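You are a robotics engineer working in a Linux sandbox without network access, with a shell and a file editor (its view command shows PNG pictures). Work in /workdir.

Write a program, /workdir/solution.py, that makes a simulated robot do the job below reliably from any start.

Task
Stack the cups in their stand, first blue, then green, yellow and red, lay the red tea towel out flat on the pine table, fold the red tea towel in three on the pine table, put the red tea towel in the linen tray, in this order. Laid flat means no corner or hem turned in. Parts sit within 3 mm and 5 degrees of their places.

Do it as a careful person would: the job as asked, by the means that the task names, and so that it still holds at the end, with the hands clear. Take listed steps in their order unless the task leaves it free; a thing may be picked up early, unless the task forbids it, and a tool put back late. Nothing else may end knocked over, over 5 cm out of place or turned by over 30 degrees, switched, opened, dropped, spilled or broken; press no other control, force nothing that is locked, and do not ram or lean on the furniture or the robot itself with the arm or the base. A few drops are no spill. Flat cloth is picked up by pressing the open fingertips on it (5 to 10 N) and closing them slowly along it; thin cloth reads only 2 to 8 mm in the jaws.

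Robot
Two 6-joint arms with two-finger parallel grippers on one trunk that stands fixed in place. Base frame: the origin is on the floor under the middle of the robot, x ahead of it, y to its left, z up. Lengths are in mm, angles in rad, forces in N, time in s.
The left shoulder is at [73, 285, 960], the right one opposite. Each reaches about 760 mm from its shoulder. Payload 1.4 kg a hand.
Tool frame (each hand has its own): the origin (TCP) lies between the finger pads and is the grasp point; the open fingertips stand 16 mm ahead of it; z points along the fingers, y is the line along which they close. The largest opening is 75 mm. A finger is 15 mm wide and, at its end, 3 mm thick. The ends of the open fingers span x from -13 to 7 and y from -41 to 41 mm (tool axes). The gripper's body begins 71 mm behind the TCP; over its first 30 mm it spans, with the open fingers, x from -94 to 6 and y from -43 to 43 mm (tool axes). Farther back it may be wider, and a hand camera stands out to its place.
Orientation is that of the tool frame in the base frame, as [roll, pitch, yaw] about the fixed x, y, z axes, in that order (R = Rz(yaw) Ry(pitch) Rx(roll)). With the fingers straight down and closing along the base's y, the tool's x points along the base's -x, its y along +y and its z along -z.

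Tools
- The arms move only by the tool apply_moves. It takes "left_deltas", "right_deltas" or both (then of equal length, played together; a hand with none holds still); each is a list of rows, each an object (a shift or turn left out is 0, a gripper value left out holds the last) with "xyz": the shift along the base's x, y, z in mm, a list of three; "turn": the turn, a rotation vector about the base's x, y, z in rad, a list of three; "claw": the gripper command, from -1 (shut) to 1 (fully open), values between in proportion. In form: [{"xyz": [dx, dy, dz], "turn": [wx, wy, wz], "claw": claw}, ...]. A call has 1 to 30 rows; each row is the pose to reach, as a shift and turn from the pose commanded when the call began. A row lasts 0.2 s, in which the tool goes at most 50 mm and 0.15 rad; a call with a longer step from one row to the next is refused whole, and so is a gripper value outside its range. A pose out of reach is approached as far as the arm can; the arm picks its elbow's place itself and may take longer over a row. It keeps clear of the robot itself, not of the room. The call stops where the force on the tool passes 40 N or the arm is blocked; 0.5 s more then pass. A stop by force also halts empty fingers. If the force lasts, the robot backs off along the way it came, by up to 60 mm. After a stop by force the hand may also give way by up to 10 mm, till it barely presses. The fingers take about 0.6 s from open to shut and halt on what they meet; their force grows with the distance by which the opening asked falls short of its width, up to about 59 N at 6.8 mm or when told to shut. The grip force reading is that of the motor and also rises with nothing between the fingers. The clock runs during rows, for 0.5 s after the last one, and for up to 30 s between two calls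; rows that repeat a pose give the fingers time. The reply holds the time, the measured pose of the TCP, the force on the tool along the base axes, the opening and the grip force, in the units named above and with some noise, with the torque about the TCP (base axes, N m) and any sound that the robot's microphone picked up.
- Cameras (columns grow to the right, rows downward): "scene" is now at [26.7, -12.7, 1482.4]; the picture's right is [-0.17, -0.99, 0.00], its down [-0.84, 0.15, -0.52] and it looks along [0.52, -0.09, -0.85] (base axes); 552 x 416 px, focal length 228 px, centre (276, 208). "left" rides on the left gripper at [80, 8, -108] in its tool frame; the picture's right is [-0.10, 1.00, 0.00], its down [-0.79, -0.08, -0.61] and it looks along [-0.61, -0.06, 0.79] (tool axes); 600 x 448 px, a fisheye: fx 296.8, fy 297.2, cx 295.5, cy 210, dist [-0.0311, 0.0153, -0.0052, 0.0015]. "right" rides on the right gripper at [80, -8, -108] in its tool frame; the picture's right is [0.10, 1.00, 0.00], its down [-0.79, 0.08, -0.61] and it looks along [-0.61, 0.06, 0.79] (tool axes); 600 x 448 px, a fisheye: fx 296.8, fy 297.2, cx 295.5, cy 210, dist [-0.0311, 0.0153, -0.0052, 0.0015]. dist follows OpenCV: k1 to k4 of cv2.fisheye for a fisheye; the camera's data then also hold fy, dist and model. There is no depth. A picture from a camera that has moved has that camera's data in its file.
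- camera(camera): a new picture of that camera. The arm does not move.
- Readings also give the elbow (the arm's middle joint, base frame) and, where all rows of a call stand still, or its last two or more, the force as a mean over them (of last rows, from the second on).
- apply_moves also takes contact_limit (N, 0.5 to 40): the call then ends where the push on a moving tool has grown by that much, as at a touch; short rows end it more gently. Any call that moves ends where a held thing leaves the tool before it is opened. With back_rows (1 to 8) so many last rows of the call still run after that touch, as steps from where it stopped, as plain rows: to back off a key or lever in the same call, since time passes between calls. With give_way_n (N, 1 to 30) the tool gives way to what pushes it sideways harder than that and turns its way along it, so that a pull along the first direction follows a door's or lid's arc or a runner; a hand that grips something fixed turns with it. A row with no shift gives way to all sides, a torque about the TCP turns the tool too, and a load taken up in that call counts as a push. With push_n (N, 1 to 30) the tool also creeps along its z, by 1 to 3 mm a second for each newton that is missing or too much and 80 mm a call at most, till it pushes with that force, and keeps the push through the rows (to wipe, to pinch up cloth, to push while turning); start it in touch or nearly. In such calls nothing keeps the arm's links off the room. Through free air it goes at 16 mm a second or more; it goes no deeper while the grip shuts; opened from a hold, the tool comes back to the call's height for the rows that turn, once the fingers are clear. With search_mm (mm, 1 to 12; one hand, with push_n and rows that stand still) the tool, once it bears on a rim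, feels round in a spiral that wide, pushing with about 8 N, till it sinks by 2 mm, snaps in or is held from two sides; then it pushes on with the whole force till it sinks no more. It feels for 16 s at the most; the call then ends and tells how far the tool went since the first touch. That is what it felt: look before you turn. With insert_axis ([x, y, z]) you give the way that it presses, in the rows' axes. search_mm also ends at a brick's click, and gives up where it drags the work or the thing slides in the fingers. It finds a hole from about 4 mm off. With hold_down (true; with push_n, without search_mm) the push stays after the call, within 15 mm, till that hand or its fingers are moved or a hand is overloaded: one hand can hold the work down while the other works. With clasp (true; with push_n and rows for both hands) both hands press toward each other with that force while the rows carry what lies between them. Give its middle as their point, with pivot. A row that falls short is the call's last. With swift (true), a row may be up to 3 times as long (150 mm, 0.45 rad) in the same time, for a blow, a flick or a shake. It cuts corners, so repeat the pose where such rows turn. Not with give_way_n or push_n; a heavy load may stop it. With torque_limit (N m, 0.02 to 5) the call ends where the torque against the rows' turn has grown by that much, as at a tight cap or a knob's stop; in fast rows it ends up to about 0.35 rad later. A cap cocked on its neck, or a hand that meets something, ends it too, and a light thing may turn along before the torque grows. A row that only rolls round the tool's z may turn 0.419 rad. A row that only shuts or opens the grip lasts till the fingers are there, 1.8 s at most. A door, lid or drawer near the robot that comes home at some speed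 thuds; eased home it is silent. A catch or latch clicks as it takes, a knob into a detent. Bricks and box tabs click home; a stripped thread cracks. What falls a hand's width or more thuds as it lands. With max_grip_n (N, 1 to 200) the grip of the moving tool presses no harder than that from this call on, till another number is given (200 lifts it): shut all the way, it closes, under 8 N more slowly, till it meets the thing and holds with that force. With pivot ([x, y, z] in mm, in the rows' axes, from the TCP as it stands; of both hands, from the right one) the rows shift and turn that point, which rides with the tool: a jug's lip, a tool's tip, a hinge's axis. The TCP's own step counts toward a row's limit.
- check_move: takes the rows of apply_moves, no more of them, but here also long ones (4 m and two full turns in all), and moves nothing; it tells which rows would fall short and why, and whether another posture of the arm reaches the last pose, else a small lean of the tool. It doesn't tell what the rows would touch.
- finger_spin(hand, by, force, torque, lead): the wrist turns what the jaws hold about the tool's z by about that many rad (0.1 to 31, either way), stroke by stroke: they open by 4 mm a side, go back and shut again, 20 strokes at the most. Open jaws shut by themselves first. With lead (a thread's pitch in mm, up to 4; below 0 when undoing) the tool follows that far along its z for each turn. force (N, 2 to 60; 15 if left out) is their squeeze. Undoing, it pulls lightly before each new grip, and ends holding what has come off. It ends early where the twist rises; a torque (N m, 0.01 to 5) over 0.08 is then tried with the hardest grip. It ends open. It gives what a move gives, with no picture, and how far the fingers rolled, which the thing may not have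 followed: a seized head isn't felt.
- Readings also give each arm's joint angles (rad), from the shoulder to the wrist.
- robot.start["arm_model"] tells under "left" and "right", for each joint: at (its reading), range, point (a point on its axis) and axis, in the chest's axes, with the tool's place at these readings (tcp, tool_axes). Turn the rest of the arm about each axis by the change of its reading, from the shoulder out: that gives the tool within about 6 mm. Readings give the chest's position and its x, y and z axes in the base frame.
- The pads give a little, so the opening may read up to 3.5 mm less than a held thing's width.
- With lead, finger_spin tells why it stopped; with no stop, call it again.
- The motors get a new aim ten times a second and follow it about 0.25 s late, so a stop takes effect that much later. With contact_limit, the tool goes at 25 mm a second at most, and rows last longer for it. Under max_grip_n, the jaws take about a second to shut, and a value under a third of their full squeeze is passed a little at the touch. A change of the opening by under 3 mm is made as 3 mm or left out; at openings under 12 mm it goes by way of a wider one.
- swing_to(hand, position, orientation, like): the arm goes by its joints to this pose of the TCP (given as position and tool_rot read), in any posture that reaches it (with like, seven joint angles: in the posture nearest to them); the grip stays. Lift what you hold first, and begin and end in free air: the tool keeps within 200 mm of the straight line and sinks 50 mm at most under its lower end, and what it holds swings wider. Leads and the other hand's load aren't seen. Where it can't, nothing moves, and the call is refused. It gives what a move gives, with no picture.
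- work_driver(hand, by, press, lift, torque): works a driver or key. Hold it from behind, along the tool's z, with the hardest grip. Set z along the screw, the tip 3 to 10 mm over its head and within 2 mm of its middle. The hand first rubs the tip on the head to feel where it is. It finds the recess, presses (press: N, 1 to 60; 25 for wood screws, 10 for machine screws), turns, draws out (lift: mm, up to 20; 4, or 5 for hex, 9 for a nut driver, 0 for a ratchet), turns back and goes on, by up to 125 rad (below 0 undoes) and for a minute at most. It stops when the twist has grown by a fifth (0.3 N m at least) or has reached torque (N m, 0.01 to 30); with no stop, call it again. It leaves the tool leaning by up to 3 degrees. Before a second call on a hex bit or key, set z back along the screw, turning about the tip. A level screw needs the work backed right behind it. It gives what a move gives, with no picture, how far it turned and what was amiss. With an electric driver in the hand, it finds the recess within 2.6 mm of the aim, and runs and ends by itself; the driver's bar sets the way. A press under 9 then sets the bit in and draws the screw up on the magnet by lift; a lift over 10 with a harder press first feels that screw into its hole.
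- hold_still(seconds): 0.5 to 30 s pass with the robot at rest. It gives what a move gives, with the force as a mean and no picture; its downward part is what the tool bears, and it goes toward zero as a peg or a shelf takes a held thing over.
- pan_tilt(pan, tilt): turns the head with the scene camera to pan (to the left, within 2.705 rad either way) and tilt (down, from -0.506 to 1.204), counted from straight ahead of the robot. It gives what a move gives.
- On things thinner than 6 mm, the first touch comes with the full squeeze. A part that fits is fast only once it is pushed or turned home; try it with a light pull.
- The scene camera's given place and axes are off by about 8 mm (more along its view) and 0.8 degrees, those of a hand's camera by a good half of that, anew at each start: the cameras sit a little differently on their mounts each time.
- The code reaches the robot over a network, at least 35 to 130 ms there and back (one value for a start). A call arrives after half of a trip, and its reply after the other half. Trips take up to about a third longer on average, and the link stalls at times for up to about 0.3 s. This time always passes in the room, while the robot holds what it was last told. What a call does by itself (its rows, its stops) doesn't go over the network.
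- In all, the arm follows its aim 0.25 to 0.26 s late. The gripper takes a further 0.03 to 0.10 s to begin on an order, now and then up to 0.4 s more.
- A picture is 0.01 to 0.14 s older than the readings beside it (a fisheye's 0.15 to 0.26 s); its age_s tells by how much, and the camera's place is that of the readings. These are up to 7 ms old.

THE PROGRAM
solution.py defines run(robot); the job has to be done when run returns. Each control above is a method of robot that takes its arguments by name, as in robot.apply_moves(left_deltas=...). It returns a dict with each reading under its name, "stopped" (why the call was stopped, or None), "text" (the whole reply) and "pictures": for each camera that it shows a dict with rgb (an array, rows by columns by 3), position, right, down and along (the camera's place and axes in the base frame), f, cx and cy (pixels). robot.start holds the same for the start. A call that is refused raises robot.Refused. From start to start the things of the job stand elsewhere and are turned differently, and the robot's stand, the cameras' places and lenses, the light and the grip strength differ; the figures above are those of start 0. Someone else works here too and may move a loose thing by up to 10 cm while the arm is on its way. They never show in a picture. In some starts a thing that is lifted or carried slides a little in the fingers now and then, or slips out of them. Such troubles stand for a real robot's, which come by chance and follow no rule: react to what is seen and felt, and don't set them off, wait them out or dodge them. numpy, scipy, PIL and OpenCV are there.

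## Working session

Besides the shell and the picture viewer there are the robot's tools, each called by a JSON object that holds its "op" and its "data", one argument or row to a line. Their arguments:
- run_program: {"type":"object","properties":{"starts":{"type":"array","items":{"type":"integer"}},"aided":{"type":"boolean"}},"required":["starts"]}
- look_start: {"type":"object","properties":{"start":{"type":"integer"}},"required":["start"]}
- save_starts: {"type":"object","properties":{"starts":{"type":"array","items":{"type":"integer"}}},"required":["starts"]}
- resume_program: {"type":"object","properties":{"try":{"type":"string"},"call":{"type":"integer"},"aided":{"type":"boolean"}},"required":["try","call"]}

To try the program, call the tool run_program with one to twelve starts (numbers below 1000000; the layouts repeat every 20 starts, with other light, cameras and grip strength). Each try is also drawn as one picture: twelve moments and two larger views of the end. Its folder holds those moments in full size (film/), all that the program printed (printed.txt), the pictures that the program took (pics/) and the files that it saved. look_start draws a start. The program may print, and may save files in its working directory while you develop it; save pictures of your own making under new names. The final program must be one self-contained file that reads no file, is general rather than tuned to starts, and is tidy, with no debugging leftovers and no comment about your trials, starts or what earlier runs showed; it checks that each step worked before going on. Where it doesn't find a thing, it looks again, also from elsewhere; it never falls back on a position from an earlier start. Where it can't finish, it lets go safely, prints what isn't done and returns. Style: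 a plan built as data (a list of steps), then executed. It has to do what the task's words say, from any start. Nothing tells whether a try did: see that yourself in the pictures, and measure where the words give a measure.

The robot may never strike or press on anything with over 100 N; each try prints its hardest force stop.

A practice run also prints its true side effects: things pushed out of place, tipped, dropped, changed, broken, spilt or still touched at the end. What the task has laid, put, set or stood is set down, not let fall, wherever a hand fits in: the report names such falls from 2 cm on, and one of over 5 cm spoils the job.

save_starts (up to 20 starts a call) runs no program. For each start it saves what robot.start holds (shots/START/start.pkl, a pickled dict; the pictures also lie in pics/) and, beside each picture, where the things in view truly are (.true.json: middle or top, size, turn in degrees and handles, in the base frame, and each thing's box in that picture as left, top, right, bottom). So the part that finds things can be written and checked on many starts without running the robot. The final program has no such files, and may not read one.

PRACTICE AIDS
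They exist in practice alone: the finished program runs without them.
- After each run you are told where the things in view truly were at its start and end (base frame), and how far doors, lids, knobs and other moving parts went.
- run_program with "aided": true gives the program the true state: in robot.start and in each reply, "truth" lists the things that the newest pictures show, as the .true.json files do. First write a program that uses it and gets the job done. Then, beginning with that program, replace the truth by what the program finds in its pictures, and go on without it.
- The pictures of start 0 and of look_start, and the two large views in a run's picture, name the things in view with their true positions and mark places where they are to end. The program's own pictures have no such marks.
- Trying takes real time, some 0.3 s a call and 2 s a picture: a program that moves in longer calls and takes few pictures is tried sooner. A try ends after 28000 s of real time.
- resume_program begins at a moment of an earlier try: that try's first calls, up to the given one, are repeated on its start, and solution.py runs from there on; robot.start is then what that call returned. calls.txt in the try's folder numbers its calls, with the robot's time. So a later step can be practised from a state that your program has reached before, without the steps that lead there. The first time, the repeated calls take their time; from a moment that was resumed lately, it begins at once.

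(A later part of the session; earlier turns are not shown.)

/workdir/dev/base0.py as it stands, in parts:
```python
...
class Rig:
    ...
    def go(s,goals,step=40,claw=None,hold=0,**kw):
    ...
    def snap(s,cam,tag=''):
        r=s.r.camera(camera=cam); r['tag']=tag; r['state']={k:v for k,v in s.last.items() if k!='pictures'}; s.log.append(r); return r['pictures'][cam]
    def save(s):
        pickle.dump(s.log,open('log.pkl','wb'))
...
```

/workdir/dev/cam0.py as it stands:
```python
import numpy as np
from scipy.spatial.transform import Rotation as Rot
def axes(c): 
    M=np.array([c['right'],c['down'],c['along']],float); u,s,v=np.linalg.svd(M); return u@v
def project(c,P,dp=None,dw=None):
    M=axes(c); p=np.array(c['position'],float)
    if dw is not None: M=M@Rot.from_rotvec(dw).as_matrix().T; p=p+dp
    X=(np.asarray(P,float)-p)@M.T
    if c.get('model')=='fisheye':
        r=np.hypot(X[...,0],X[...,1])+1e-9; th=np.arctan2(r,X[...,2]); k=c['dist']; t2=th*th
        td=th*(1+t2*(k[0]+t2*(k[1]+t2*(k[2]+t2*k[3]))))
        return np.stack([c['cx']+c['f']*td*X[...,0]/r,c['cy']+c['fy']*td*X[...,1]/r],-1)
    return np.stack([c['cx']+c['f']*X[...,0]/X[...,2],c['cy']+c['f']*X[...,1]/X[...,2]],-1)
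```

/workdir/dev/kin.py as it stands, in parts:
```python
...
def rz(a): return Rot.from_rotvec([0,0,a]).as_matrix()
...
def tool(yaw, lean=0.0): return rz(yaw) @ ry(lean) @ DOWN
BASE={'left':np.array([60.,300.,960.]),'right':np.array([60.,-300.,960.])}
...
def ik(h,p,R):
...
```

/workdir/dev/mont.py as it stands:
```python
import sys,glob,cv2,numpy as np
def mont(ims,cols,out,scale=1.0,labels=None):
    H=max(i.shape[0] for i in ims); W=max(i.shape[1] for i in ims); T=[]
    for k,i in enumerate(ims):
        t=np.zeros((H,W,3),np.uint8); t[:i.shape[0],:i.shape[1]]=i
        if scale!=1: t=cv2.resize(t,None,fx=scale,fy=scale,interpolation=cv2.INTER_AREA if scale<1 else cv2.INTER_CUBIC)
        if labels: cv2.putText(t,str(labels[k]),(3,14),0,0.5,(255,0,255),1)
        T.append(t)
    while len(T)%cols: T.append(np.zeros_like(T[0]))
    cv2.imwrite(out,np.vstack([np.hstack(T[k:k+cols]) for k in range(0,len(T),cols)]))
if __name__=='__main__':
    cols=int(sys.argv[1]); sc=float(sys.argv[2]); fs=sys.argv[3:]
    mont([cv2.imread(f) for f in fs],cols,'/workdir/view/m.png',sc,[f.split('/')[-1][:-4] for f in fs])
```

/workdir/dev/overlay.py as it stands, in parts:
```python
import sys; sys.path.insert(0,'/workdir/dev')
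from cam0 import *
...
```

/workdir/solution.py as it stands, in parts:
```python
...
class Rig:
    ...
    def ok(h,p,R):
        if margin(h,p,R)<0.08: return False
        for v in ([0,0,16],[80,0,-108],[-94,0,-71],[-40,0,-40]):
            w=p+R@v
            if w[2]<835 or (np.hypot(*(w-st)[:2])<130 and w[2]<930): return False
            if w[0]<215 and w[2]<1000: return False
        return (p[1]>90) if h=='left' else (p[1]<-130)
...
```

{"op": "run_program", "data": {
  "starts": [4,7,12],
  "aided": true
}}

```text
start 4: the program ran to its end; ended at 79 s after 68 calls; force stops 0; side effects: none; picture: runs/005_start4/film.png
truly, at the start (base frame, mm): wire cup stand middle [653.0, -339.0, 815.0], turned 175.0 degrees; stacking cup middle [337.0, -196.0, 763.0], turned 143.0 degrees; stacking cup middle [446.0, -375.0, 771.0], turned 102.0 degrees; stacking cup middle [488.0, -266.0, 766.0], turned 36.0 degrees; stacking cup middle [353.0, -466.0, 771.0], turned -88.0 degrees; red tea towel middle [476.0, -12.0, 760.0], its own corners [[496.0, 87.0, 741.0], [420.0, -32.0, 741.0], [436.0, -106.0, 757.0], [564.0, 36.0, 741.0]], 20% lying open; pine table top [514.0, -20.0, 740.0], turned -90.0 degrees; linen tray top [480.0, 345.0, 746.0], turned -90.0 degrees; draining board middle [388.0, -377.0, 744.0], turned -91.0 degrees; linen tray middle [480.0, 345.0, 757.0], turned -90.0 degrees
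truly, at the end (base frame, mm): wire cup stand middle [653.0, -339.0, 815.0], turned 175.0 degrees; stacking cup middle [337.0, -196.0, 763.0], turned 143.0 degrees; stacking cup middle [446.0, -375.0, 771.0], turned 102.0 degrees; stacking cup middle [488.0, -266.0, 766.0], turned 36.0 degrees; stacking cup middle [353.0, -466.0, 771.0], turned -88.0 degrees; red tea towel middle [476.0, -12.0, 760.0], its own corners [[496.0, 87.0, 741.0], [420.0, -32.0, 741.0], [436.0, -106.0, 757.0], [564.0, 36.0, 741.0]], 20% lying open; pine table top [514.0, -20.0, 740.0], turned -90.0 degrees; linen tray top [480.0, 345.0, 746.0], turned -90.0 degrees; linen tray middle [480.0, 345.0, 757.0], turned -90.0 degrees; draining board middle [388.0, -377.0, 744.0], turned -91.0 degrees
truly, parts that move: door lever turns from 0 (shut) to 40 (open) degrees: -0 at the start, -0 to -0 on the way, -0 at the end

start 7: the program ran to its end; ended at 88 s after 68 calls; force stops 0; side effects: none; picture: runs/005_start7/film.png
truly, at the start (base frame, mm): wire cup stand middle [619.0, -316.0, 815.0], turned -160.0 degrees; stacking cup middle [458.0, -422.0, 766.0], turned -70.0 degrees; stacking cup middle [285.0, -241.0, 771.0], turned -52.0 degrees; stacking cup middle [344.0, -433.0, 769.0], turned 43.0 degrees; stacking cup middle [559.0, -122.0, 763.0], turned 108.0 degrees; red tea towel middle [441.0, -3.0, 759.0], its own corners [[476.0, 97.0, 741.0], [379.0, -28.0, 742.0], [389.0, -88.0, 752.0], [526.0, 7.0, 742.0]], 18% lying open; pine table top [465.0, 30.0, 740.0], turned -90.0 degrees; linen tray top [430.0, 395.0, 746.0], turned -90.0 degrees; draining board middle [345.0, -325.0, 744.0], turned -90.0 degrees; linen tray middle [430.0,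 395.0, 757.0], turned -90.0 degrees
truly, at the end (base frame, mm): wire cup stand middle [619.0, -316.0, 815.0], turned -160.0 degrees; stacking cup middle [458.0, -422.0, 766.0], turned -70.0 degrees; stacking cup middle [285.0, -241.0, 771.0], turned -52.0 degrees; stacking cup middle [344.0, -433.0, 769.0], turned 43.0 degrees; stacking cup middle [559.0, -122.0, 763.0], turned 108.0 degrees; red tea towel middle [441.0, -3.0, 759.0], its own corners [[476.0, 97.0, 741.0], [379.0, -28.0, 742.0], [389.0, -88.0, 752.0], [526.0, 7.0, 742.0]], 18% lying open; pine table top [465.0, 30.0, 740.0], turned -90.0 degrees; linen tray top [430.0, 395.0, 746.0], turned -90.0 degrees; draining board middle [345.0, -325.0, 744.0], turned -90.0 degrees; linen tray middle [430.0, 395.0, 757.0], turned -90.0 degrees
truly, parts that move: door lever turns from 0 (shut) to 40 (open) degrees: -0 at the start, -0 to -0 on the way, -0 at the end

start 12: the program ran to its end; ended at 78 s after 68 calls; force stops 0; side effects: none; picture: runs/005_start12/film.png
truly, at the start (base frame, mm): wire cup stand middle [591.0, -405.0, 815.0], turned -130.0 degrees; stacking cup middle [394.0, -458.0, 771.0], turned 178.0 degrees; stacking cup middle [433.0, -557.0, 763.0], turned -59.0 degrees; stacking cup middle [471.0, -247.0, 763.0], turned -6.0 degrees; stacking cup middle [268.0, -424.0, 771.0], turned -37.0 degrees; red tea towel middle [498.0, -63.0, 760.0], its own corners [[489.0, 31.0, 746.0], [443.0, -110.0, 742.0], [501.0, -166.0, 755.0], [566.0, -4.0, 741.0]], 22% lying open; pine table top [464.0, -70.0, 740.0], turned -90.0 degrees; linen tray top [430.0, 295.0, 746.0], turned -90.0 degrees; draining board middle [344.0, -425.0, 744.0], turned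 -90.0 degrees; linen tray middle [430.0, 295.0, 757.0], turned -90.0 degrees
truly, at the end (base frame, mm): wire cup stand middle [591.0, -405.0, 815.0], turned -130.0 degrees; stacking cup middle [394.0, -458.0, 771.0], turned 178.0 degrees; stacking cup middle [433.0, -557.0, 763.0], turned -59.0 degrees; stacking cup middle [471.0, -247.0, 763.0], turned -6.0 degrees; stacking cup middle [268.0, -424.0, 771.0], turned -37.0 degrees; red tea towel middle [498.0, -63.0, 760.0], its own corners [[489.0, 31.0, 746.0], [443.0, -110.0, 742.0], [501.0, -166.0, 755.0], [566.0, -4.0, 741.0]], 22% lying open; linen tray top [430.0, 295.0, 746.0], turned -90.0 degrees; linen tray middle [430.0, 295.0, 757.0], turned -90.0 degrees; draining board middle [344.0, -425.0, 744.0], turned -90.0 degrees; door lever middle [139.0, 722.0, 1021.0], turned to -0.0 degrees (shut 0.0, open 40.0)
truly, parts that move: door lever turns from 0 (shut) to 40 (open) degrees: -0 at the start, -0 to -0 on the way, -0 at the end
```

```bash
cd /workdir && cat >> dev/kin.py <<'EOF'
def chain(h,q):
    """frames: points, axes, tcp, R (my joint convention)"""
    Z=rz(q[0]); B=BASE[h]; lat=Z[:,1]
    d=lambda a:Z@np.array([np.sin(a),0,np.cos(a)])
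    p2=B+20*Z[:,0]; p3=p2+264*d(q[1]); p4=p3+252.24*d(q[1]+q[2]-0.2402); a=q[1]+q[2]+q[3]
    W=p4+74*d(a); x0=Z@np.array([np.cos(a),0,-np.sin(a)])
    z=np.cos(q[4])*d(a)+np.sin(q[4])*lat; y0=np.cross(z,x0)
    x=np.cos(q[5])*x0+np.sin(q[5])*y0; R=np.c_[x,np.cross(z,x),z]
    return np.array([B,p2,p3,p4,W,W]),np.array([[0,0,1],lat,lat,lat,-x0,z]),W+167.3*z+44*x,R
def fk(h,q): return chain(h,q)[2:]
def jac(h,q):
    P,A,p,R=chain(h,q); return np.vstack([np.cross(A,p-P).T,A.T])
def readq(h,r):
    a=r[h+'_joint angles']; s=1 if h=='right' else -1
    return np.array([s*a[0],a[1],a[3],a[4],-s*(a[5]-np.pi/2),s*a[6]])
EOF
python3 -c "
import sys; sys.path.insert(0,'dev')
from kin import *
import pickle
np.set_printoptions(precision=4,suppress=True,linewidth=200)
import matplotlib
" 2>&1 | tail -1; python3 -c "
import sys; sys.path.insert(0,'dev')
from kin import *
import pickle
np.set_printoptions(precision=4,suppress=True,linewidth=200)
for s in (4,7,12):
  M=pickle.load(open(f'runs/005_start{s}/moves.pkl','rb'))
  for h in ('left','right'):
    E=[];T=[];S=[];Q=[];prev=None;dd=[]
    for cmd,r in M:
        p=np.array(r[h+'_position']);R=Rot.from_euler('xyz',r[h+'_tool_rot']).as_matrix()
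        q=ik(h,p,R); qc=ik(h,*cmd[h]); dd.append(q-readq(h,r))
        assert np.allclose(fk(h,q)[0],p,atol=1e-3)
        tau=jac(h,q).T@np.r_[np.array(r[h+'_contact_force'])/1000,r[h+'_wrist_torque']]
        if prev is not None: 
            qb=ik(h,cmd[h][0]*0.9+0.1*prev[0],Rot.from_rotvec(0.1*Rot.from_matrix(prev[1]@cmd[h][1].T).as_rotvec()).as_matrix()@cmd[h][1])
            E.append(q-qc);T.append(tau);S.append(np.sign(qc-qb));Q.append(q)
        prev=cmd[h]
    E,T,S=map(np.array,(E,T,S))
    print(s,h,'ik-read',np.mean(dd,0),np.std(dd,0))
    o=[]
    for j in range(6):
        A=np.c_[S[:,j],np.ones(len(S))]; c=np.linalg.lstsq(A,E[:,j],rcond=None)[0]; k=np.polyfit(E[:,j],T[:,j],1)
        o.append([c[0],c[1],np.std(E[:,j]-A@c),k[0],k[1],np.std(T[:,j]-np.polyval(k,E[:,j]))])
    print(np.array(o).T)
"

```

```text
ModuleNotFoundError: No module named 'matplotlib'
4 left ik-read [ 0.     -0.0014 -0.0024  0.0039 -0.     -0.0001] [0.0008 0.0019 0.0028 0.0016 0.001  0.0009]
[[ -0.0049  -0.0125  -0.0129  -0.01    -0.0064  -0.0059]
 [  0.0005   0.0016   0.0025  -0.0013   0.0005   0.0013]
 [  0.0029   0.0081   0.0101   0.0064   0.0032   0.0037]
 [ 15.1047 -19.56    41.0066 -31.2926  -2.4385   4.3126]
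 [ -0.0537   0.1111   0.0582   0.1937  -0.013   -0.0005]
 [  0.1626   0.3894   0.679    0.5844   0.0866   0.0574]]
4 right ik-read [ 0.     -0.0017 -0.0017  0.0037 -0.0001 -0.0001] [0.0012 0.0014 0.0018 0.001  0.0009 0.0014]
[[ -0.0032  -0.0115  -0.0105  -0.0092  -0.0082  -0.0059]
 [  0.0006   0.0007  -0.0015   0.002   -0.001   -0.0004]
 [  0.0022   0.0048   0.0088   0.0063   0.0033   0.0032]
 [ 66.4152 -20.9595  53.2551 -17.0287  -4.3417  10.0873]
 [ -0.0259   0.1942   0.3409   0.3921   0.0161   0.0099]
 [  0.2914   0.3085   0.5908   0.5956   0.1332   0.0746]]
7 left ik-read [-0.0002 -0.0017 -0.0014  0.0032  0.     -0.0001] [0.0009 0.0014 0.0023 0.0015 0.0008 0.0008]
[[ -0.0019  -0.0124  -0.0115  -0.0105  -0.0045  -0.0058]
 [ -0.0005  -0.0024   0.0037   0.0008   0.0008  -0.0017]
 [  0.0028   0.0073   0.0117   0.0058   0.0032   0.0027]
 [ 49.1185 -25.9288  47.2334 -28.3708   1.5662   2.5597]
 [ -0.0129   0.065    0.0332   0.2231  -0.0014  -0.0108]
 [  0.2004   0.2122   0.5583   0.6511   0.1212   0.0761]]
7 right ik-read [-0.0005 -0.0022 -0.0012  0.0031  0.0003 -0.0003] [0.0008 0.0012 0.0019 0.0017 0.0012 0.0011]
[[ -0.0033  -0.0105  -0.0145  -0.0096  -0.0079  -0.0049]
 [  0.0003  -0.0014   0.0046  -0.0027   0.0006   0.0005]
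 [  0.0044   0.0069   0.006    0.0057   0.004    0.0043]
 [ 39.1573 -15.8965  48.0918 -40.401    0.8496   8.0422]
 [  0.0353  -0.0083  -0.0472   0.0961   0.0203   0.0187]
 [  0.2438   0.3625   0.4153   0.2885   0.1383   0.067 ]]
12 left ik-read [-0.0004 -0.0018 -0.0011  0.0032  0.0006 -0.0005] [0.0014 0.0012 0.002  0.0012 0.001  0.0014]
[[ -0.0049  -0.0097  -0.0072  -0.0073  -0.0065  -0.0084]
 [ -0.0006  -0.0014   0.0018  -0.001    0.      -0.0025]
 [  0.0034   0.006    0.0051   0.0046   0.0027   0.0039]
 [ 18.8251 -13.9155  73.8811  -0.2271   0.6485   3.8972]
 [  0.1216   0.0643  -0.0145   0.1204   0.0368   0.0071]
 [  0.2459   0.2935   0.3993   0.5823   0.1215   0.0694]]
12 right ik-read [ 0.0001 -0.0017 -0.0018  0.0039  0.0001 -0.    ] [0.0011 0.0012 0.0019 0.0013 0.0009 0.0012]
[[ -0.0044  -0.012   -0.012   -0.0093  -0.0068  -0.0062]
 [  0.0011  -0.0018   0.0038  -0.0009  -0.0027  -0.0011]
 [  0.0025   0.0065   0.0107   0.0065   0.0036   0.0031]
 [ 47.0226 -21.8998  39.5826 -37.4181  -4.3602   8.7179]
 [ -0.1038  -0.0132   0.0791   0.2601  -0.0183   0.0086]
 [  0.2229   0.2343   0.6111   0.4516   0.1125   0.0643]]
```

```bash
cd /workdir && python3 -c "
import sys; sys.path.insert(0,'dev')
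import pickle, numpy as np
from mont import mont
ims=[];lab=[]
for i in range(20):
    s=pickle.load(open(f'shots/{i}/start.pkl','rb'))
    ims.append(s['pictures']['right']['rgb'][:340,:,::-1]); lab.append(i)
mont(ims,5,'view/m.png',0.6,lab)
"
```

```text
(no output)
```

View /workdir/view/m.png

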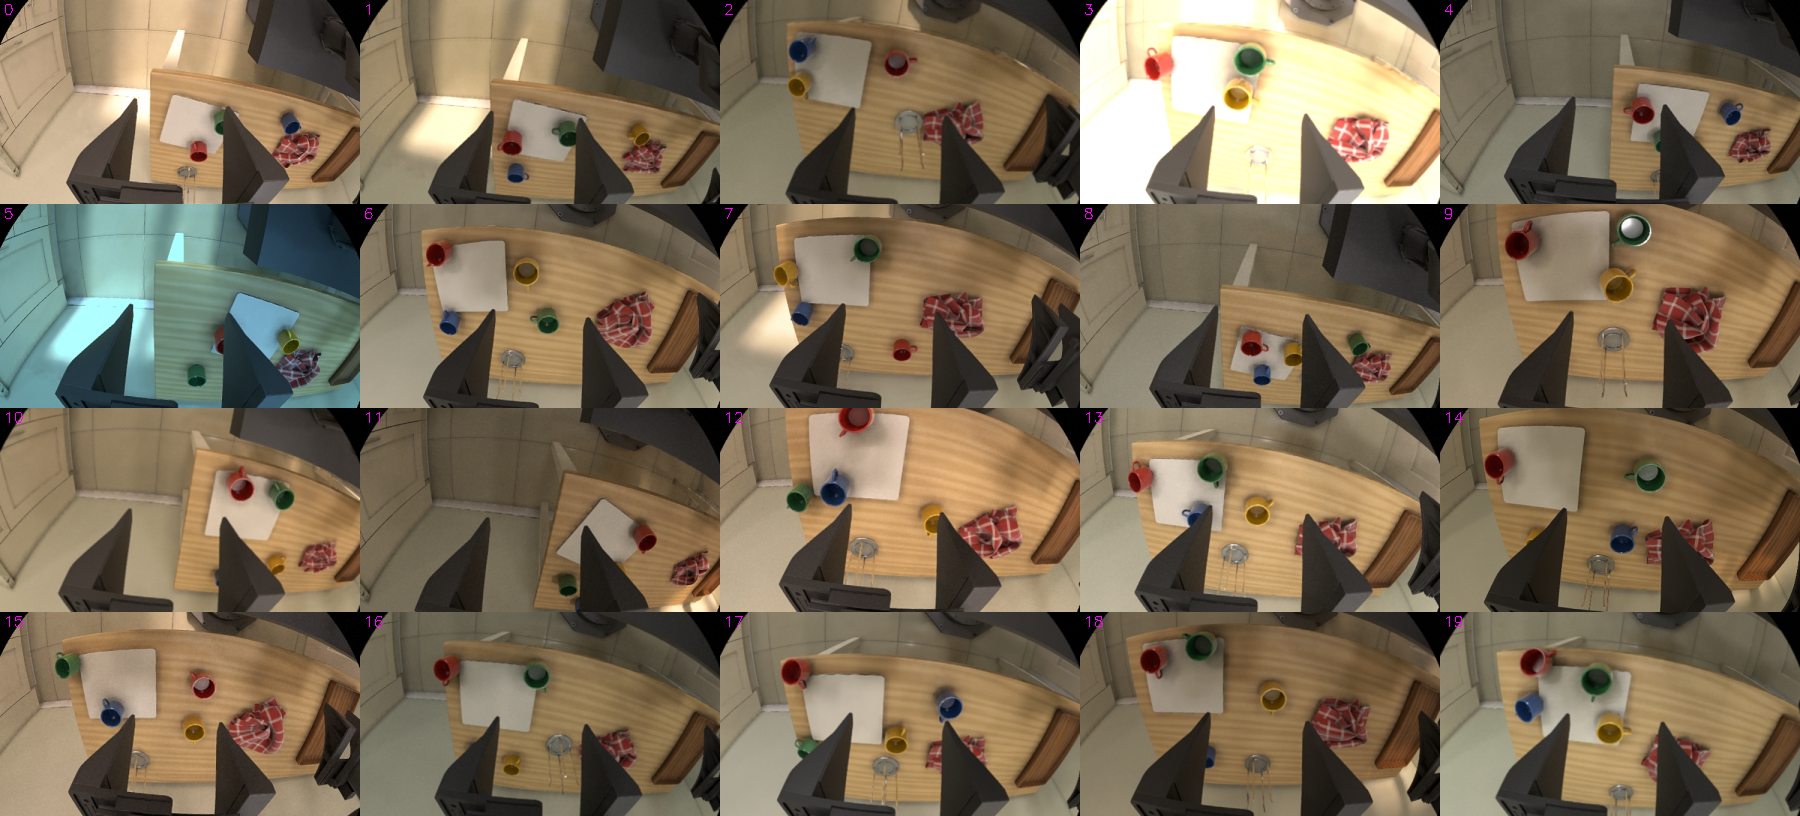

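```bash
cd /workdir && python3 -c "
import sys; sys.path.insert(0,'dev')
import pickle, numpy as np
for i in range(20):
    s=pickle.load(open(f'shots/{i}/start.pkl','rb'))
    print(i,*[ '%s %s sat%.2f'%(c[0],np.median(s['pictures'][c]['rgb'][60:300,150:450].reshape(-1,3),0).astype(int),(s['pictures'][c]['rgb'].max(2)>250).mean()) for c in ('scene','left','right')])
for s in (4,7,12):
    L=pickle.load(open(f'runs/005_start{s}/log.pkl','rb'))
    for h in ('left','right'):
        print(s,h,' '.join('%d/%.2f'%(m[1],m[0]/m[2]) for m in [np.median(r['pictures'][h]['rgb'][20:200,150:450].reshape(-1,3),0) for r in L if h in r['pictures']]))
"
cat dev/kin.py dev/base0.py > solution.py; cat >> solution.py <<'EOF'
def run(robot):
    g=Rig(robot)
    for k in range(3):
        g.snap('right','c'); robot.hold_still(seconds=1+2*k)
    g.go({'left':([250,450,980],tool(0.6,-0.2)),'right':([330,-300,950],tool(0,-0.3))})
    g.snap('scene','scene'); g.snap('right','c')
    g.go({'right':([400,-300,920],tool(0,-0.8))});  g.snap('right','c')
    g.save()
EOF
```

```text
0 s [175 156 132] sat0.00 l [144 117  86] sat0.00 r [191 153 108] sat0.02
1 s [128 113  79] sat0.01 l [130 105  74] sat0.00 r [149 120  83] sat0.03
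2 s [151 134  97] sat0.03 l [170 136  92] sat0.00 r [133 111  75] sat0.00
3 s [180 158 120] sat0.05 l [150 118  78] sat0.00 r [255 254 199] sat0.64
4 s [131 112  81] sat0.00 l [122  98  69] sat0.00 r [109 101  80] sat0.00
5 s [147 123  87] sat0.00 l [138 101  66] sat0.00 r [110 142 125] sat0.03
6 s [186 164 113] sat0.05 l [117  95  68] sat0.00 r [157 130  89] sat0.00
7 s [140 114  79] sat0.01 l [137 113  78] sat0.00 r [145 117  82] sat0.01
8 s [164 141 101] sat0.02 l [154 117  85] sat0.00 r [113 102  80] sat0.00
9 s [147 119  82] sat0.03 l [128 101  69] sat0.00 r [148 122  83] sat0.00
10 s [159 144 114] sat0.02 l [161 129  86] sat0.00 r [151 128  93] sat0.00
11 s [131 108  79] sat0.03 l [127  98  66] sat0.00 r [94 83 63] sat0.00
12 s [145 126  89] sat0.00 l [134 108  76] sat0.00 r [193 154 104] sat0.00
13 s [146 131  94] sat0.00 l [128 109  84] sat0.00 r [183 149 103] sat0.00
14 s [134 121  90] sat0.00 l [132 103  69] sat0.00 r [130 102  67] sat0.00
15 s [156 129  91] sat0.02 l [147 117  83] sat0.00 r [165 131  91] sat0.00
16 s [139 117  80] sat0.00 l [130 105  73] sat0.00 r [133 110  74] sat0.00
17 s [149 124  88] sat0.03 l [120  97  66] sat0.00 r [160 128  88] sat0.00
18 s [130 114  81] sat0.00 l [110  84  56] sat0.00 r [128 102  69] sat0.00
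19 s [148 137 102] sat0.00 l [129 106  80] sat0.00 r [152 130  92] sat0.00
4 left 101/1.77 104/1.23 61/1.84 105/1.83 109/1.80 76/1.62 96/1.63 70/1.48 87/1.39 102/1.22 96/1.78 84/1.33 101/1.56 69/1.60 93/1.81 113/1.63 66/2.14 106/1.64 65/1.88 79/1.42 66/2.05 91/1.76
4 right 120/1.29 124/1.59 106/1.56 119/1.56 116/1.78 93/1.72 122/1.56 114/1.75 109/1.65 100/1.44 135/1.21 131/1.20 120/1.68 110/1.60 109/1.75 126/1.66 127/1.62 116/1.78 107/1.85 111/1.80 106/1.74 125/1.30
7 left 86/1.93 141/1.50 123/1.23 88/1.65 131/1.21 130/1.28 129/1.74 85/1.61 111/1.40 105/1.78 141/1.28 81/1.78 78/1.76 111/1.81 74/2.10 133/1.71 95/1.67 144/1.22 131/1.59 107/1.56 134/1.25 138/1.73
7 right 124/1.76 135/1.74 125/1.83 133/1.30 118/1.78 121/1.44 138/1.29 117/1.79 129/1.44 151/1.46 131/1.45 132/1.55 116/1.75 133/1.44 139/1.52 123/1.51 104/1.85 126/1.73 89/1.82 131/1.32 112/1.62 152/1.49
12 left 81/1.79 78/1.66 131/1.41 93/1.89 119/1.21 115/1.21 143/1.70 129/1.52 83/1.84 113/1.25 85/1.34 106/1.31 116/1.65 83/1.61 113/1.30 124/1.28 139/1.37 134/1.44 146/1.28 133/1.22 133/1.35 81/1.89
12 right 132/1.68 145/1.83 125/1.85 116/1.96 158/1.76 136/1.62 151/1.61 135/1.77 127/1.98 137/1.65 110/1.95 136/1.82 130/1.80 127/2.01 143/1.62 139/1.62 135/1.86 141/1.74 158/1.73 130/1.90 150/1.40 150/1.34
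```

{"op": "run_program", "data": {
  "starts": [3,5],
  "aided": true
}}

```text
start 3: the program ran to its end; ended at 15 s after 11 calls; force stops 0; side effects: none; picture: runs/006_start3/film.png
truly, at the start (base frame, mm): wire cup stand middle [585.0, -213.0, 815.0], turned 6.0 degrees; stacking cup middle [626.0, -438.0, 763.0], turned 98.0 degrees; stacking cup middle [317.0, -261.0, 771.0], turned 91.0 degrees; stacking cup middle [393.0, -275.0, 771.0], turned 79.0 degrees; stacking cup middle [342.0, -465.0, 766.0], turned -150.0 degrees; red tea towel middle [465.0, 46.0, 759.0], its own corners [[496.0, 134.0, 742.0], [419.0, 9.0, 741.0], [422.0, -50.0, 750.0], [565.0, 83.0, 741.0]], 21% lying open; linen tray top [480.0, 395.0, 746.0], turned -90.0 degrees; draining board middle [385.0, -348.0, 744.0], turned -93.0 degrees
truly, at the end (base frame, mm): wire cup stand middle [585.0, -213.0, 815.0], turned 6.0 degrees; stacking cup middle [626.0, -438.0, 763.0], turned 98.0 degrees; stacking cup middle [317.0, -261.0, 771.0], turned 91.0 degrees; stacking cup middle [393.0, -275.0, 771.0], turned 79.0 degrees; stacking cup middle [342.0, -465.0, 766.0], turned -150.0 degrees; red tea towel middle [465.0, 46.0, 759.0], its own corners [[496.0, 134.0, 742.0], [419.0, 9.0, 741.0], [422.0, -50.0, 750.0], [565.0, 83.0, 741.0]], 21% lying open; pine table top [515.0, 30.0, 740.0], turned -90.0 degrees; linen tray top [480.0, 395.0, 746.0], turned -90.0 degrees; draining board middle [385.0, -348.0, 744.0], turned -93.0 degrees; linen tray middle [480.0, 395.0, 757.0], turned -90.0 degrees

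start 5: the program ran to its end; ended at 15 s after 11 calls; force stops 0; side effects: none; picture: runs/006_start5/film.png
truly, at the start (base frame, mm): wire cup stand middle [583.0, -280.0, 815.0], turned -154.0 degrees; stacking cup middle [470.0, -340.0, 763.0], turned 113.0 degrees; stacking cup middle [522.0, -453.0, 763.0], turned 26.0 degrees; stacking cup middle [347.0, -243.0, 771.0], turned -148.0 degrees; stacking cup middle [355.0, -410.0, 771.0], turned 168.0 degrees; red tea towel middle [482.0, -101.0, 759.0], its own corners [[526.0, -6.0, 745.0], [411.0, -110.0, 742.0], [418.0, -186.0, 750.0], [580.0, -92.0, 741.0]], 24% lying open; linen tray top [430.0, 295.0, 746.0], turned -90.0 degrees; draining board middle [358.0, -326.0, 744.0], turned -98.0 degrees; linen tray middle [430.0, 295.0, 757.0], turned -90.0 degrees
truly, at the end (base frame, mm): wire cup stand middle [583.0, -280.0, 815.0], turned -154.0 degrees; stacking cup middle [470.0, -340.0, 763.0], turned 113.0 degrees; stacking cup middle [522.0, -453.0, 763.0], turned 26.0 degrees; stacking cup middle [347.0, -243.0, 771.0], turned -148.0 degrees; stacking cup middle [355.0, -410.0, 771.0], turned 168.0 degrees; red tea towel middle [482.0, -101.0, 759.0], its own corners [[526.0, -6.0, 745.0], [411.0, -110.0, 742.0], [418.0, -186.0, 750.0], [580.0, -92.0, 741.0]], 24% lying open; pine table top [464.0, -70.0, 740.0], turned -90.0 degrees; linen tray top [430.0, 295.0, 746.0], turned -90.0 degrees; draining board middle [358.0, -326.0, 744.0], turned -98.0 degrees; linen tray middle [430.0, 295.0, 757.0], turned -90.0 degrees
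```

```bash
cd /workdir; python3 dev/mont.py 6 0.5 runs/006_start3/pics/*right.png runs/006_start5/pics/*right.png
```

```text
(no output)
```

View /workdir/view/m.png

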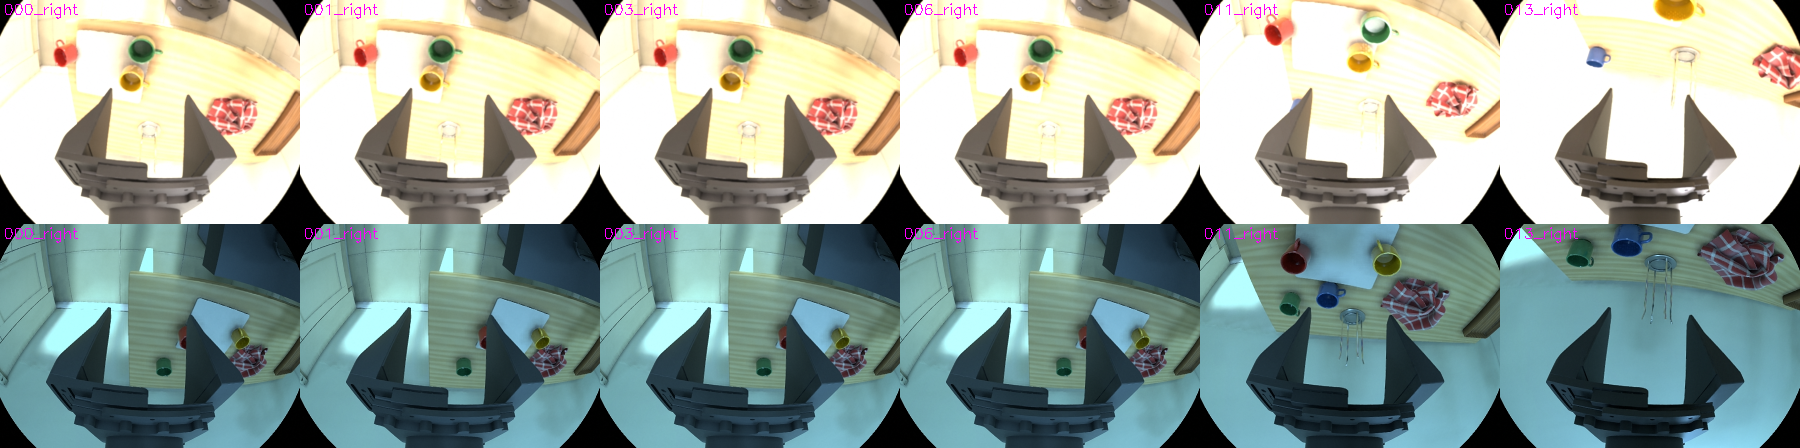

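```bash
cd /workdir && cat > dev/calib.py <<'EOF'
import sys; sys.path.insert(0,'/workdir/dev')
from cam0 import *
import kin, pickle, cv2, json
from scipy.optimize import least_squares
from mont import mont
def circle(c,r,n=40): 
    a=np.linspace(0,2*np.pi,n,endpoint=False); return np.c_[c[0]+r*np.cos(a),c[1]+r*np.sin(a),np.full(n,c[2])],np.c_[-np.sin(a),np.cos(a),0*a]
def rect(c,size,yaw,step=8,trim=12):
    R=Rot.from_euler('z',yaw,degrees=True).as_matrix(); C=np.array([[-1,-1,0],[1,-1,0],[1,1,0],[-1,1,0],[-1,-1,0]])*[size[0]/2,size[1]/2,0]@R.T+c
    P=[];T=[]
    for i in range(4):
        L=np.linalg.norm(C[i+1]-C[i]); t=(C[i+1]-C[i])/L; s=np.arange(trim,L-trim,step)
        P.append(C[i]+s[:,None]*t); T.append(np.tile(t,(len(s),1)))
    return np.vstack(P),np.vstack(T)
def model(T,cam):
    out=[]
    for t in T:
        if t['name']=='pine table':
            P,D=rect(t['top'],t['size'],t['yaw'],12); n=np.cross(D,[0,0,1]); k=((cam-P)*n).sum(1)<0; out.append((P[k],D[k]))
        if t['name']=='draining board':
            P,D=rect(np.r_[t['centre'][:2],748],t['size'],t['yaw']); out.append((P,D))
        if t['name']=='linen tray' and 'centre' in t:
            P,D=rect(np.r_[t['centre'][:2],775],t['size'],t['yaw'],12,20); n=np.cross(D,[0,0,1]); k=((cam-P)*n).sum(1)<0; out.append((P[k],D[k]))
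            P=P-[0,0,35]; out.append((P[~k],D[~k]))
        if 'stand' in t['name']:
            c=t['centre']; out.append(circle([c[0],c[1],743],40))
        if 'stacking' in t['name'] and t['tilt']==0:
            a=np.radians(t['yaw']); c=np.array(t['centre'])-OFF*np.array([np.cos(a),np.sin(a),0])
            P,D=circle(c+[0,0,22],27,24); n=np.cross(D,[0,0,1]); k=((cam-P)*n).sum(1)<0; out.append((P[k],D[k]))
            v=cam-c; b=np.arctan2(v[1],v[0]); d=np.hypot(v[0],v[1])
            if d>60:
                for s in (1,-1):
                    g=b+s*np.arccos(27/d); z=np.linspace(-12,20,6)
                    out.append((c+np.c_[27*np.cos(g)+0*z,27*np.sin(g)+0*z,z],np.tile([0,0,1.],(6,1))))
    return np.vstack([o[0] for o in out]),np.vstack([o[1] for o in out])
OFF=10
def grip_mask(h):
    m=np.zeros((448,600),np.uint8)
    poly=np.array([[222,170],[232,178],[222,325],[365,355],[365,190],[380,185],[482,315],[425,385],[410,448],[160,448],[102,320]])
    if h=='left': poly[:,0]=598-poly[:,0]
    cv2.fillPoly(m,[poly],1); m=cv2.dilate(m,np.ones((13,13)))
    yy,xx=np.mgrid[:448,:600]; m[np.hypot(xx-295.5,yy-210)>310]=1
    return m
def fit(c,T,h):
    im=np.log(c['rgb'].astype(np.float32)+12); lum=im.mean(2,keepdims=True); F=np.concatenate([lum*0.7,(im-lum)*2.5],2)
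    P,D=model(T,np.array(c['position'])); m=grip_mask(h)
    def grads(s):
        G=cv2.GaussianBlur(F,(0,0),s); return cv2.Sobel(G,-1,1,0)/8*s,cv2.Sobel(G,-1,0,1)/8*s
    def edge(gx,gy,u,n):
        mx,my=u[...,0].astype(np.float32),u[...,1].astype(np.float32)
        g=cv2.remap(gx,mx,my,1)*n[...,0:1]+cv2.remap(gy,mx,my,1)*n[...,1:2]
        return np.linalg.norm(g,axis=-1)*(1-cv2.remap(m,mx,my,0,borderValue=1))
    def proj(x):
        u=project(c,P,x[:3],x[3:]); t=project(c,P+D,x[:3],x[3:])-u; t/=np.linalg.norm(t,axis=1)[:,None]; return u,np.c_[-t[:,1],t[:,0]]
    gx,gy=grads(3.0); u0,n0=proj(np.zeros(6)); best=[]
    W=np.radians(np.mgrid[-6:6.1:1,-6:6.1:1,-6:6.1:1].reshape(3,-1).T)
    J=np.stack([(project(c,P,np.zeros(3),e*0.02)-u0)/0.02 for e in np.eye(3)],-1)
    U=u0+np.einsum('pij,wj->wpi',J,W); sc=np.minimum(edge(gx,gy,U,np.broadcast_to(n0,U.shape)),0.08).sum(1)
    cands=[]
    for k in np.argsort(-sc)[:60]:
        if all(np.abs(W[k]-w).max()>0.03 for w in cands): cands.append(W[k])
    res=[]
    g1=grads(1.2)
    for w in cands[:4]:
        x=np.r_[0,0,0,w]
        for rng in (10,7,5,3,3,2):
            u,n=proj(x); o=np.arange(-rng,rng+.01,0.25)
            e=edge(*g1,u[:,None]+o[None,:,None]*n[:,None],np.broadcast_to(n[:,None],(len(u),len(o),2)))
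            k=(e*np.exp(-0.3*(o/rng)**2)).argmax(1); s=e[np.arange(len(u)),k]; ok=(s>0.02)&(k>0)&(k<len(o)-1); tg=u+o[k][:,None]*n
            if ok.sum()<10: break
            f=lambda x:np.r_[((project(c,P[ok],x[:3],x[3:])-tg[ok])*n[ok]).sum(1),x[:3]/15,x[3:]/0.1]
            r=least_squares(f,x,loss='cauchy',f_scale=max(0.5,rng/5),x_scale=[5,5,5,.02,.02,.02],max_nfev=8); x=r.x
        else:
            rr=r.fun[:-6]; res.append((np.exp(-rr**2/0.6).sum(),x,np.sqrt(np.diag(np.linalg.inv(r.jac.T@r.jac))),P[ok],tg[ok],n[ok],rr))
    if not res: return None
    b=max(res,key=lambda a:a[0]); vis=(edge(*g1,*[a[None] for a in proj(b[1])])>0).sum()
    return dict(score=b[0],vis=vis,x=b[1],sd=b[2],P=b[3],tg=b[4],n=b[5],rr=b[6],all=P)
def alltruth(s,r):
    T={}
    import glob
    for f in glob.glob(f'/workdir/shots/{s%20}/pics/*.true.json'):
        for t in json.load(open(f))['things']:
            if t['name'] in('pine table','draining board') or (t['name']=='linen tray' and 'centre' in t): T[t['name']]=t
    return [t for t in r['truth'] if 'cup' in t['name']]+list(T.values())
if __name__=='__main__':
    np.set_printoptions(precision=1,suppress=True,linewidth=200)
    run=sys.argv[1]; s=int(run.split('start')[1]); L=pickle.load(open(run+'/log.pkl','rb')); out=[]; ims=[]
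    for r in L:
        h=list(r['pictures'])[0]
        if h=='scene': continue
        c=r['pictures'][h]; f=fit(c,alltruth(s,r),h)
        if f is None: continue
        f.update(h=h,cam={k:v for k,v in c.items() if k!='rgb'},state=r['state']); out.append(f)
        im=c['rgb'][...,::-1].copy()
        for u in project(c,f['all'],f['x'][:3],f['x'][3:]): cv2.circle(im,tuple(np.round(u).astype(int)),1,(255,255,0),-1)
        ims.append(im)
    pickle.dump(out,open(run+'/fits.pkl','wb')); mont(ims[:12],4,'/workdir/view/m.png',0.75)
    if len(sys.argv)>2:
      for h in ('left','right'):
        for f in out:
          if f['h']==h:
            R=Rot.from_euler('xyz',f['state'][h+'_tool_rot']).as_matrix(); p=np.array(f['state'][h+'_position']); x=f['x']
            dt=x[:3]+np.cross(x[3:],p-f['cam']['position'])
            print(h[0],'%3.0f/%3d'%(f['score'],f['vis']),'tcp',dt,'w',np.degrees(x[3:]),'wtool',np.degrees(R.T@x[3:]),'sd',f['sd'][:3].max().round(1),'q',np.degrees(kin.ik(h,p,R)).round())
EOF
time python3 dev/calib.py runs/005_start7 v
```

```text
l 103/134 tcp [  6.8 -14.1   6.8] w [-0.1 -0.   1. ] wtool [-0.1  0.  -1. ] sd 2.9 q [  5.  24.  76.  68.   4. -20.]
l 183/242 tcp [ -8.  -10.7   7.7] w [-0.5 -0.8 -0.1] wtool [ 0.5 -0.8 -0.2] sd 1.9 q [ -3. -23. 121.  45.   2.  -3.]
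l  92/110 tcp [  0.9 -13.1   7.6] w [-0.6 -0.8 -0.3] wtool [ 0.9 -0.4 -0.3] sd 2.5 q [ 38.  -5. 131.  14.  -3.   4.]
l  89/124 tcp [10.6 -8.5  6.3] w [-0.9 -0.7  0.7] wtool [ 0.7  0.7 -0.9] sd 2.4 q [ 24.  11.  96.  65.  11. -53.]
l  71/ 90 tcp [  1.  -17.1   9. ] w [-0.3 -0.2  0.3] wtool [ 0.1  0.1 -0.5] sd 2.2 q [ 21.  -0. 114.  32.  17. -23.]
l 122/150 tcp [ -1.9 -13.    8. ] w [-0.2 -0.8 -0.4] wtool [ 0.5 -0.7 -0. ] sd 1.9 q [ 21. -39. 138.  34.  -4.   4.]
l 191/275 tcp [-1.3 -7.   5.8] w [-0.9 -0.4  0.4] wtool [ 0.7 -0.7 -0.4] sd 1.1 q [-31.  34.  68.  78.   0. -10.]
l 153/214 tcp [-1.1 -4.4  2.6] w [-1.4 -0.8 -0. ] wtool [-0.2 -1.6  0.1] sd 0.8 q [10. 58. 40. 78. -9. 76.]
l 108/120 tcp [ 10.3 -14.9   2.2] w [0.1 0.1 1.1] wtool [-0.7  0.  -0.8] sd 2.5 q [  4.   6. 110.  36.  22. -35.]
l 172/235 tcp [-4.3 -6.8  8.5] w [-1.  -0.8  0.6] wtool [ 0.9 -1.  -0.5] sd 1.3 q [-15.  35.  80.  67.   0.  -7.]
l  91/100 tcp [ -9.6 -28.8  17.9] w [0.2 1.2 0.3] wtool [-0.6  1.1  0.3] sd 3.4 q [ -6.   1. 116.  17.  19. -17.]
l 135/189 tcp [-0.5 -7.2  8.9] w [-1.2 -0.1  0.1] wtool [ 1.2 -0.4 -0.1] sd 1.5 q [ 8. 55. 45. 78. -1. 20.]
l 160/227 tcp [ 4.8 -2.4  7.1] w [-1.5 -0.   0.4] wtool [ 0.8 -1.3 -0.5] sd 2.0 q [ 2. 22. 83. 74. -1. 57.]
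l  84/105 tcp [-0.8 -8.6  8.8] w [-0.7  0.6  0.5] wtool [ 0.4  0.8 -0.6] sd 2.8 q [ -8.  41.  77.  44.   7. -22.]
l 108/123 tcp [  4.8 -14.3   5.8] w [-0.2 -0.1  0.8] wtool [-0.3 -0.  -0.8] sd 2.7 q [ 11.  14. 118.  16.   8. -11.]
l 213/274 tcp [-7.5 -5.3  6.2] w [-0.8 -0.6 -0. ] wtool [ 0.5 -0.8 -0.2] sd 1.4 q [-19.   9.  97.  49.   1.  -2.]
l  78/102 tcp [  1.1 -14.    9.7] w [-0.5 -0.5  0.2] wtool [ 0.6 -0.1 -0.4] sd 1.8 q [ 23.  30.  86.  47.   3. -11.]
l  93/112 tcp [-40.8  48.    8. ] w [-5.3 -4.5 -5.5] wtool [ 7.8 -4.2  0.4] sd 7.5 q [-19.  39.  61.  39.  14. -16.]
l 176/228 tcp [-6.4 -1.9  6.5] w [-0.9 -0.4 -0.8] wtool [ 1.1 -0.7  0.3] sd 1.3 q [ -4.  10. 112.  22.  -8.  10.]
l 141/181 tcp [ 0.1 -9.3 10. ] w [-0.9  0.5 -0.1] wtool [ 1.   0.4 -0.1] sd 1.4 q [ 3. 48. 50. 68. -2.  7.]
l  65/ 73 tcp [-2.4 -2.   6. ] w [-1.5  0.2 -1.9] wtool [2.3 0.6 0.4] sd 3.4 q [ 13.  19. 100.  16.   1.  -1.]
l 202/276 tcp [-5.2 -3.   2.9] w [-0.8 -0.7 -0.1] wtool [ 0.1 -1.1  0.1] sd 1.4 q [-31.   5. 113.  36.  -8.  16.]
r 118/166 tcp [5.5 3.8 2.3] w [0.4 0.2 0.3] wtool [-0.2  0.4 -0.2] sd 1.0 q [  8.  18. 111.  34. -22.  49.]
r 145/192 tcp [ 2.7  9.1 -4. ] w [ 0.2 -0.4  0.5] wtool [-0.3 -0.3 -0.4] sd 1.6 q [-19.  18.  79.  70.   2. -11.]
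r 166/255 tcp [-0.4  3.2 -0.6] w [-0.3 -0.5  0.7] wtool [-0.1 -0.4 -0.8] sd 1.0 q [ 32.  -1. 139.   3.  -6.   8.]
r  63/ 69 tcp [-6.1  7.4  5.8] w [-0.6  0.6 -0.9] wtool [1.1 0.5 0.3] sd 5.0 q [-29.  49.  63.  35.   9. -14.]
r 193/290 tcp [-2.5  5.3 -0.8] w [-0.4 -0.6 -0.2] wtool [ 0.7  0.1 -0.2] sd 0.5 q [ -3.  -7. 134.  40.  26. -65.]
r  10/ 10 tcp [ 2.7  3.1 -2.1] w [ 1.3 -0.7  0.7] wtool [-1.2  1.2 -0.2] sd 14.8 q [-30.  22.  85.  53. -23.  48.]
r 103/133 tcp [ 2.5  2.4 -4.4] w [ 0.6 -0.5  0.5] wtool [-0.8 -0.3  0.2] sd 3.8 q [-20. -18. 129.  22.   4.  -3.]
r 176/283 tcp [ 1.6  0.9 -1.9] w [-0.1 -0.2  0.2] wtool [ 0.1 -0.1 -0.2] sd 1.5 q [ 21.   2. 104.  43.   7. -11.]
r 154/207 tcp [  9.1  -4.1 -10.5] w [0.8 0.5 1.5] wtool [-1.7 -0.3 -0.3] sd 3.7 q [  8.  15.  90.  37.  32. -33.]
r 134/222 tcp [ 4.5 11.  -2.9] w [ 0.2 -0.7  0.6] wtool [-0.3 -0.6 -0.6] sd 1.0 q [-31.  23.  88.  72.  -1. -17.]
r 151/186 tcp [-0.1  6.1  1.8] w [0.2 0.4 0.2] wtool [-0.4  0.4  0. ] sd 1.7 q [-37.  24. 103.  20.  30. -38.]
r 210/365 tcp [ 3.2  7.  -3.7] w [ 0.3 -0.4  0.1] wtool [-0.1 -0.5 -0.1] sd 0.7 q [  1.  16. 101.  65.  -0. -21.]
r 173/245 tcp [ 3.8  6.9 -2.7] w [-0.2  0.7  0.5] wtool [-0.7  0.5 -0.1] sd 1.8 q [ -3.  21.  76.  67.  34. -63.]
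r  97/128 tcp [4.1 6.6 0.5] w [0.6 0.2 0.8] wtool [-0.8  0.5 -0.5] sd 3.7 q [-8. 15. 84. 53. -9. 17.]
r 145/203 tcp [2.8 6.6 2.5] w [0.2 0.  0.7] wtool [-0.5  0.1 -0.5] sd 0.5 q [-11.  -5. 138.  19.  -1.   0.]
r 162/225 tcp [-0.3  6.5  6. ] w [-0.4  0.9 -0.2] wtool [0.2 1.  0.1] sd 1.9 q [  3.   2. 103.  36.  11. -13.]
r 157/239 tcp [ 7.9 -0.1 -2. ] w [ 0.1 -0.4  0.4] wtool [-0.4 -0.2 -0.3] sd 1.0 q [ 28.  14. 106.  57. -13.  77.]
r 261/384 tcp [-3.1  7.7  0. ] w [-0.  -0.1  0.1] wtool [ 0.  -0.1 -0.1] sd 0.8 q [-39.  14.  99.  55.  30. -68.]
r 105/160 tcp [-1.9 -1.4  0.3] w [-0.5 -0.5  0.4] wtool [ 0.4  0.6 -0.5] sd 1.3 q [ 32.   8. 116.  52.   8. -63.]
r 127/148 tcp [-1.4  4.   7.9] w [-0.3  1.4 -0.1] wtool [0.1 1.5 0.1] sd 6.8 q [-33.  35.  62.  47.  29. -34.]
r 125/182 tcp [-3.2  5.5 -1.9] w [-0.3 -0.7  0. ] wtool [ 0.8 -0.1 -0.2] sd 0.4 q [ 11.  10. 121.  43.   9. -54.]
r  94/120 tcp [  9.9   3.5 -19.8] w [ 1.2 -1.9  0.6] wtool [-2.3  0.2 -0.6] sd 3.6 q [-44.  27.  76.  76.   0.  18.]
real	0m11.476s
user	0m11.240s
sys	0m0.928s
```

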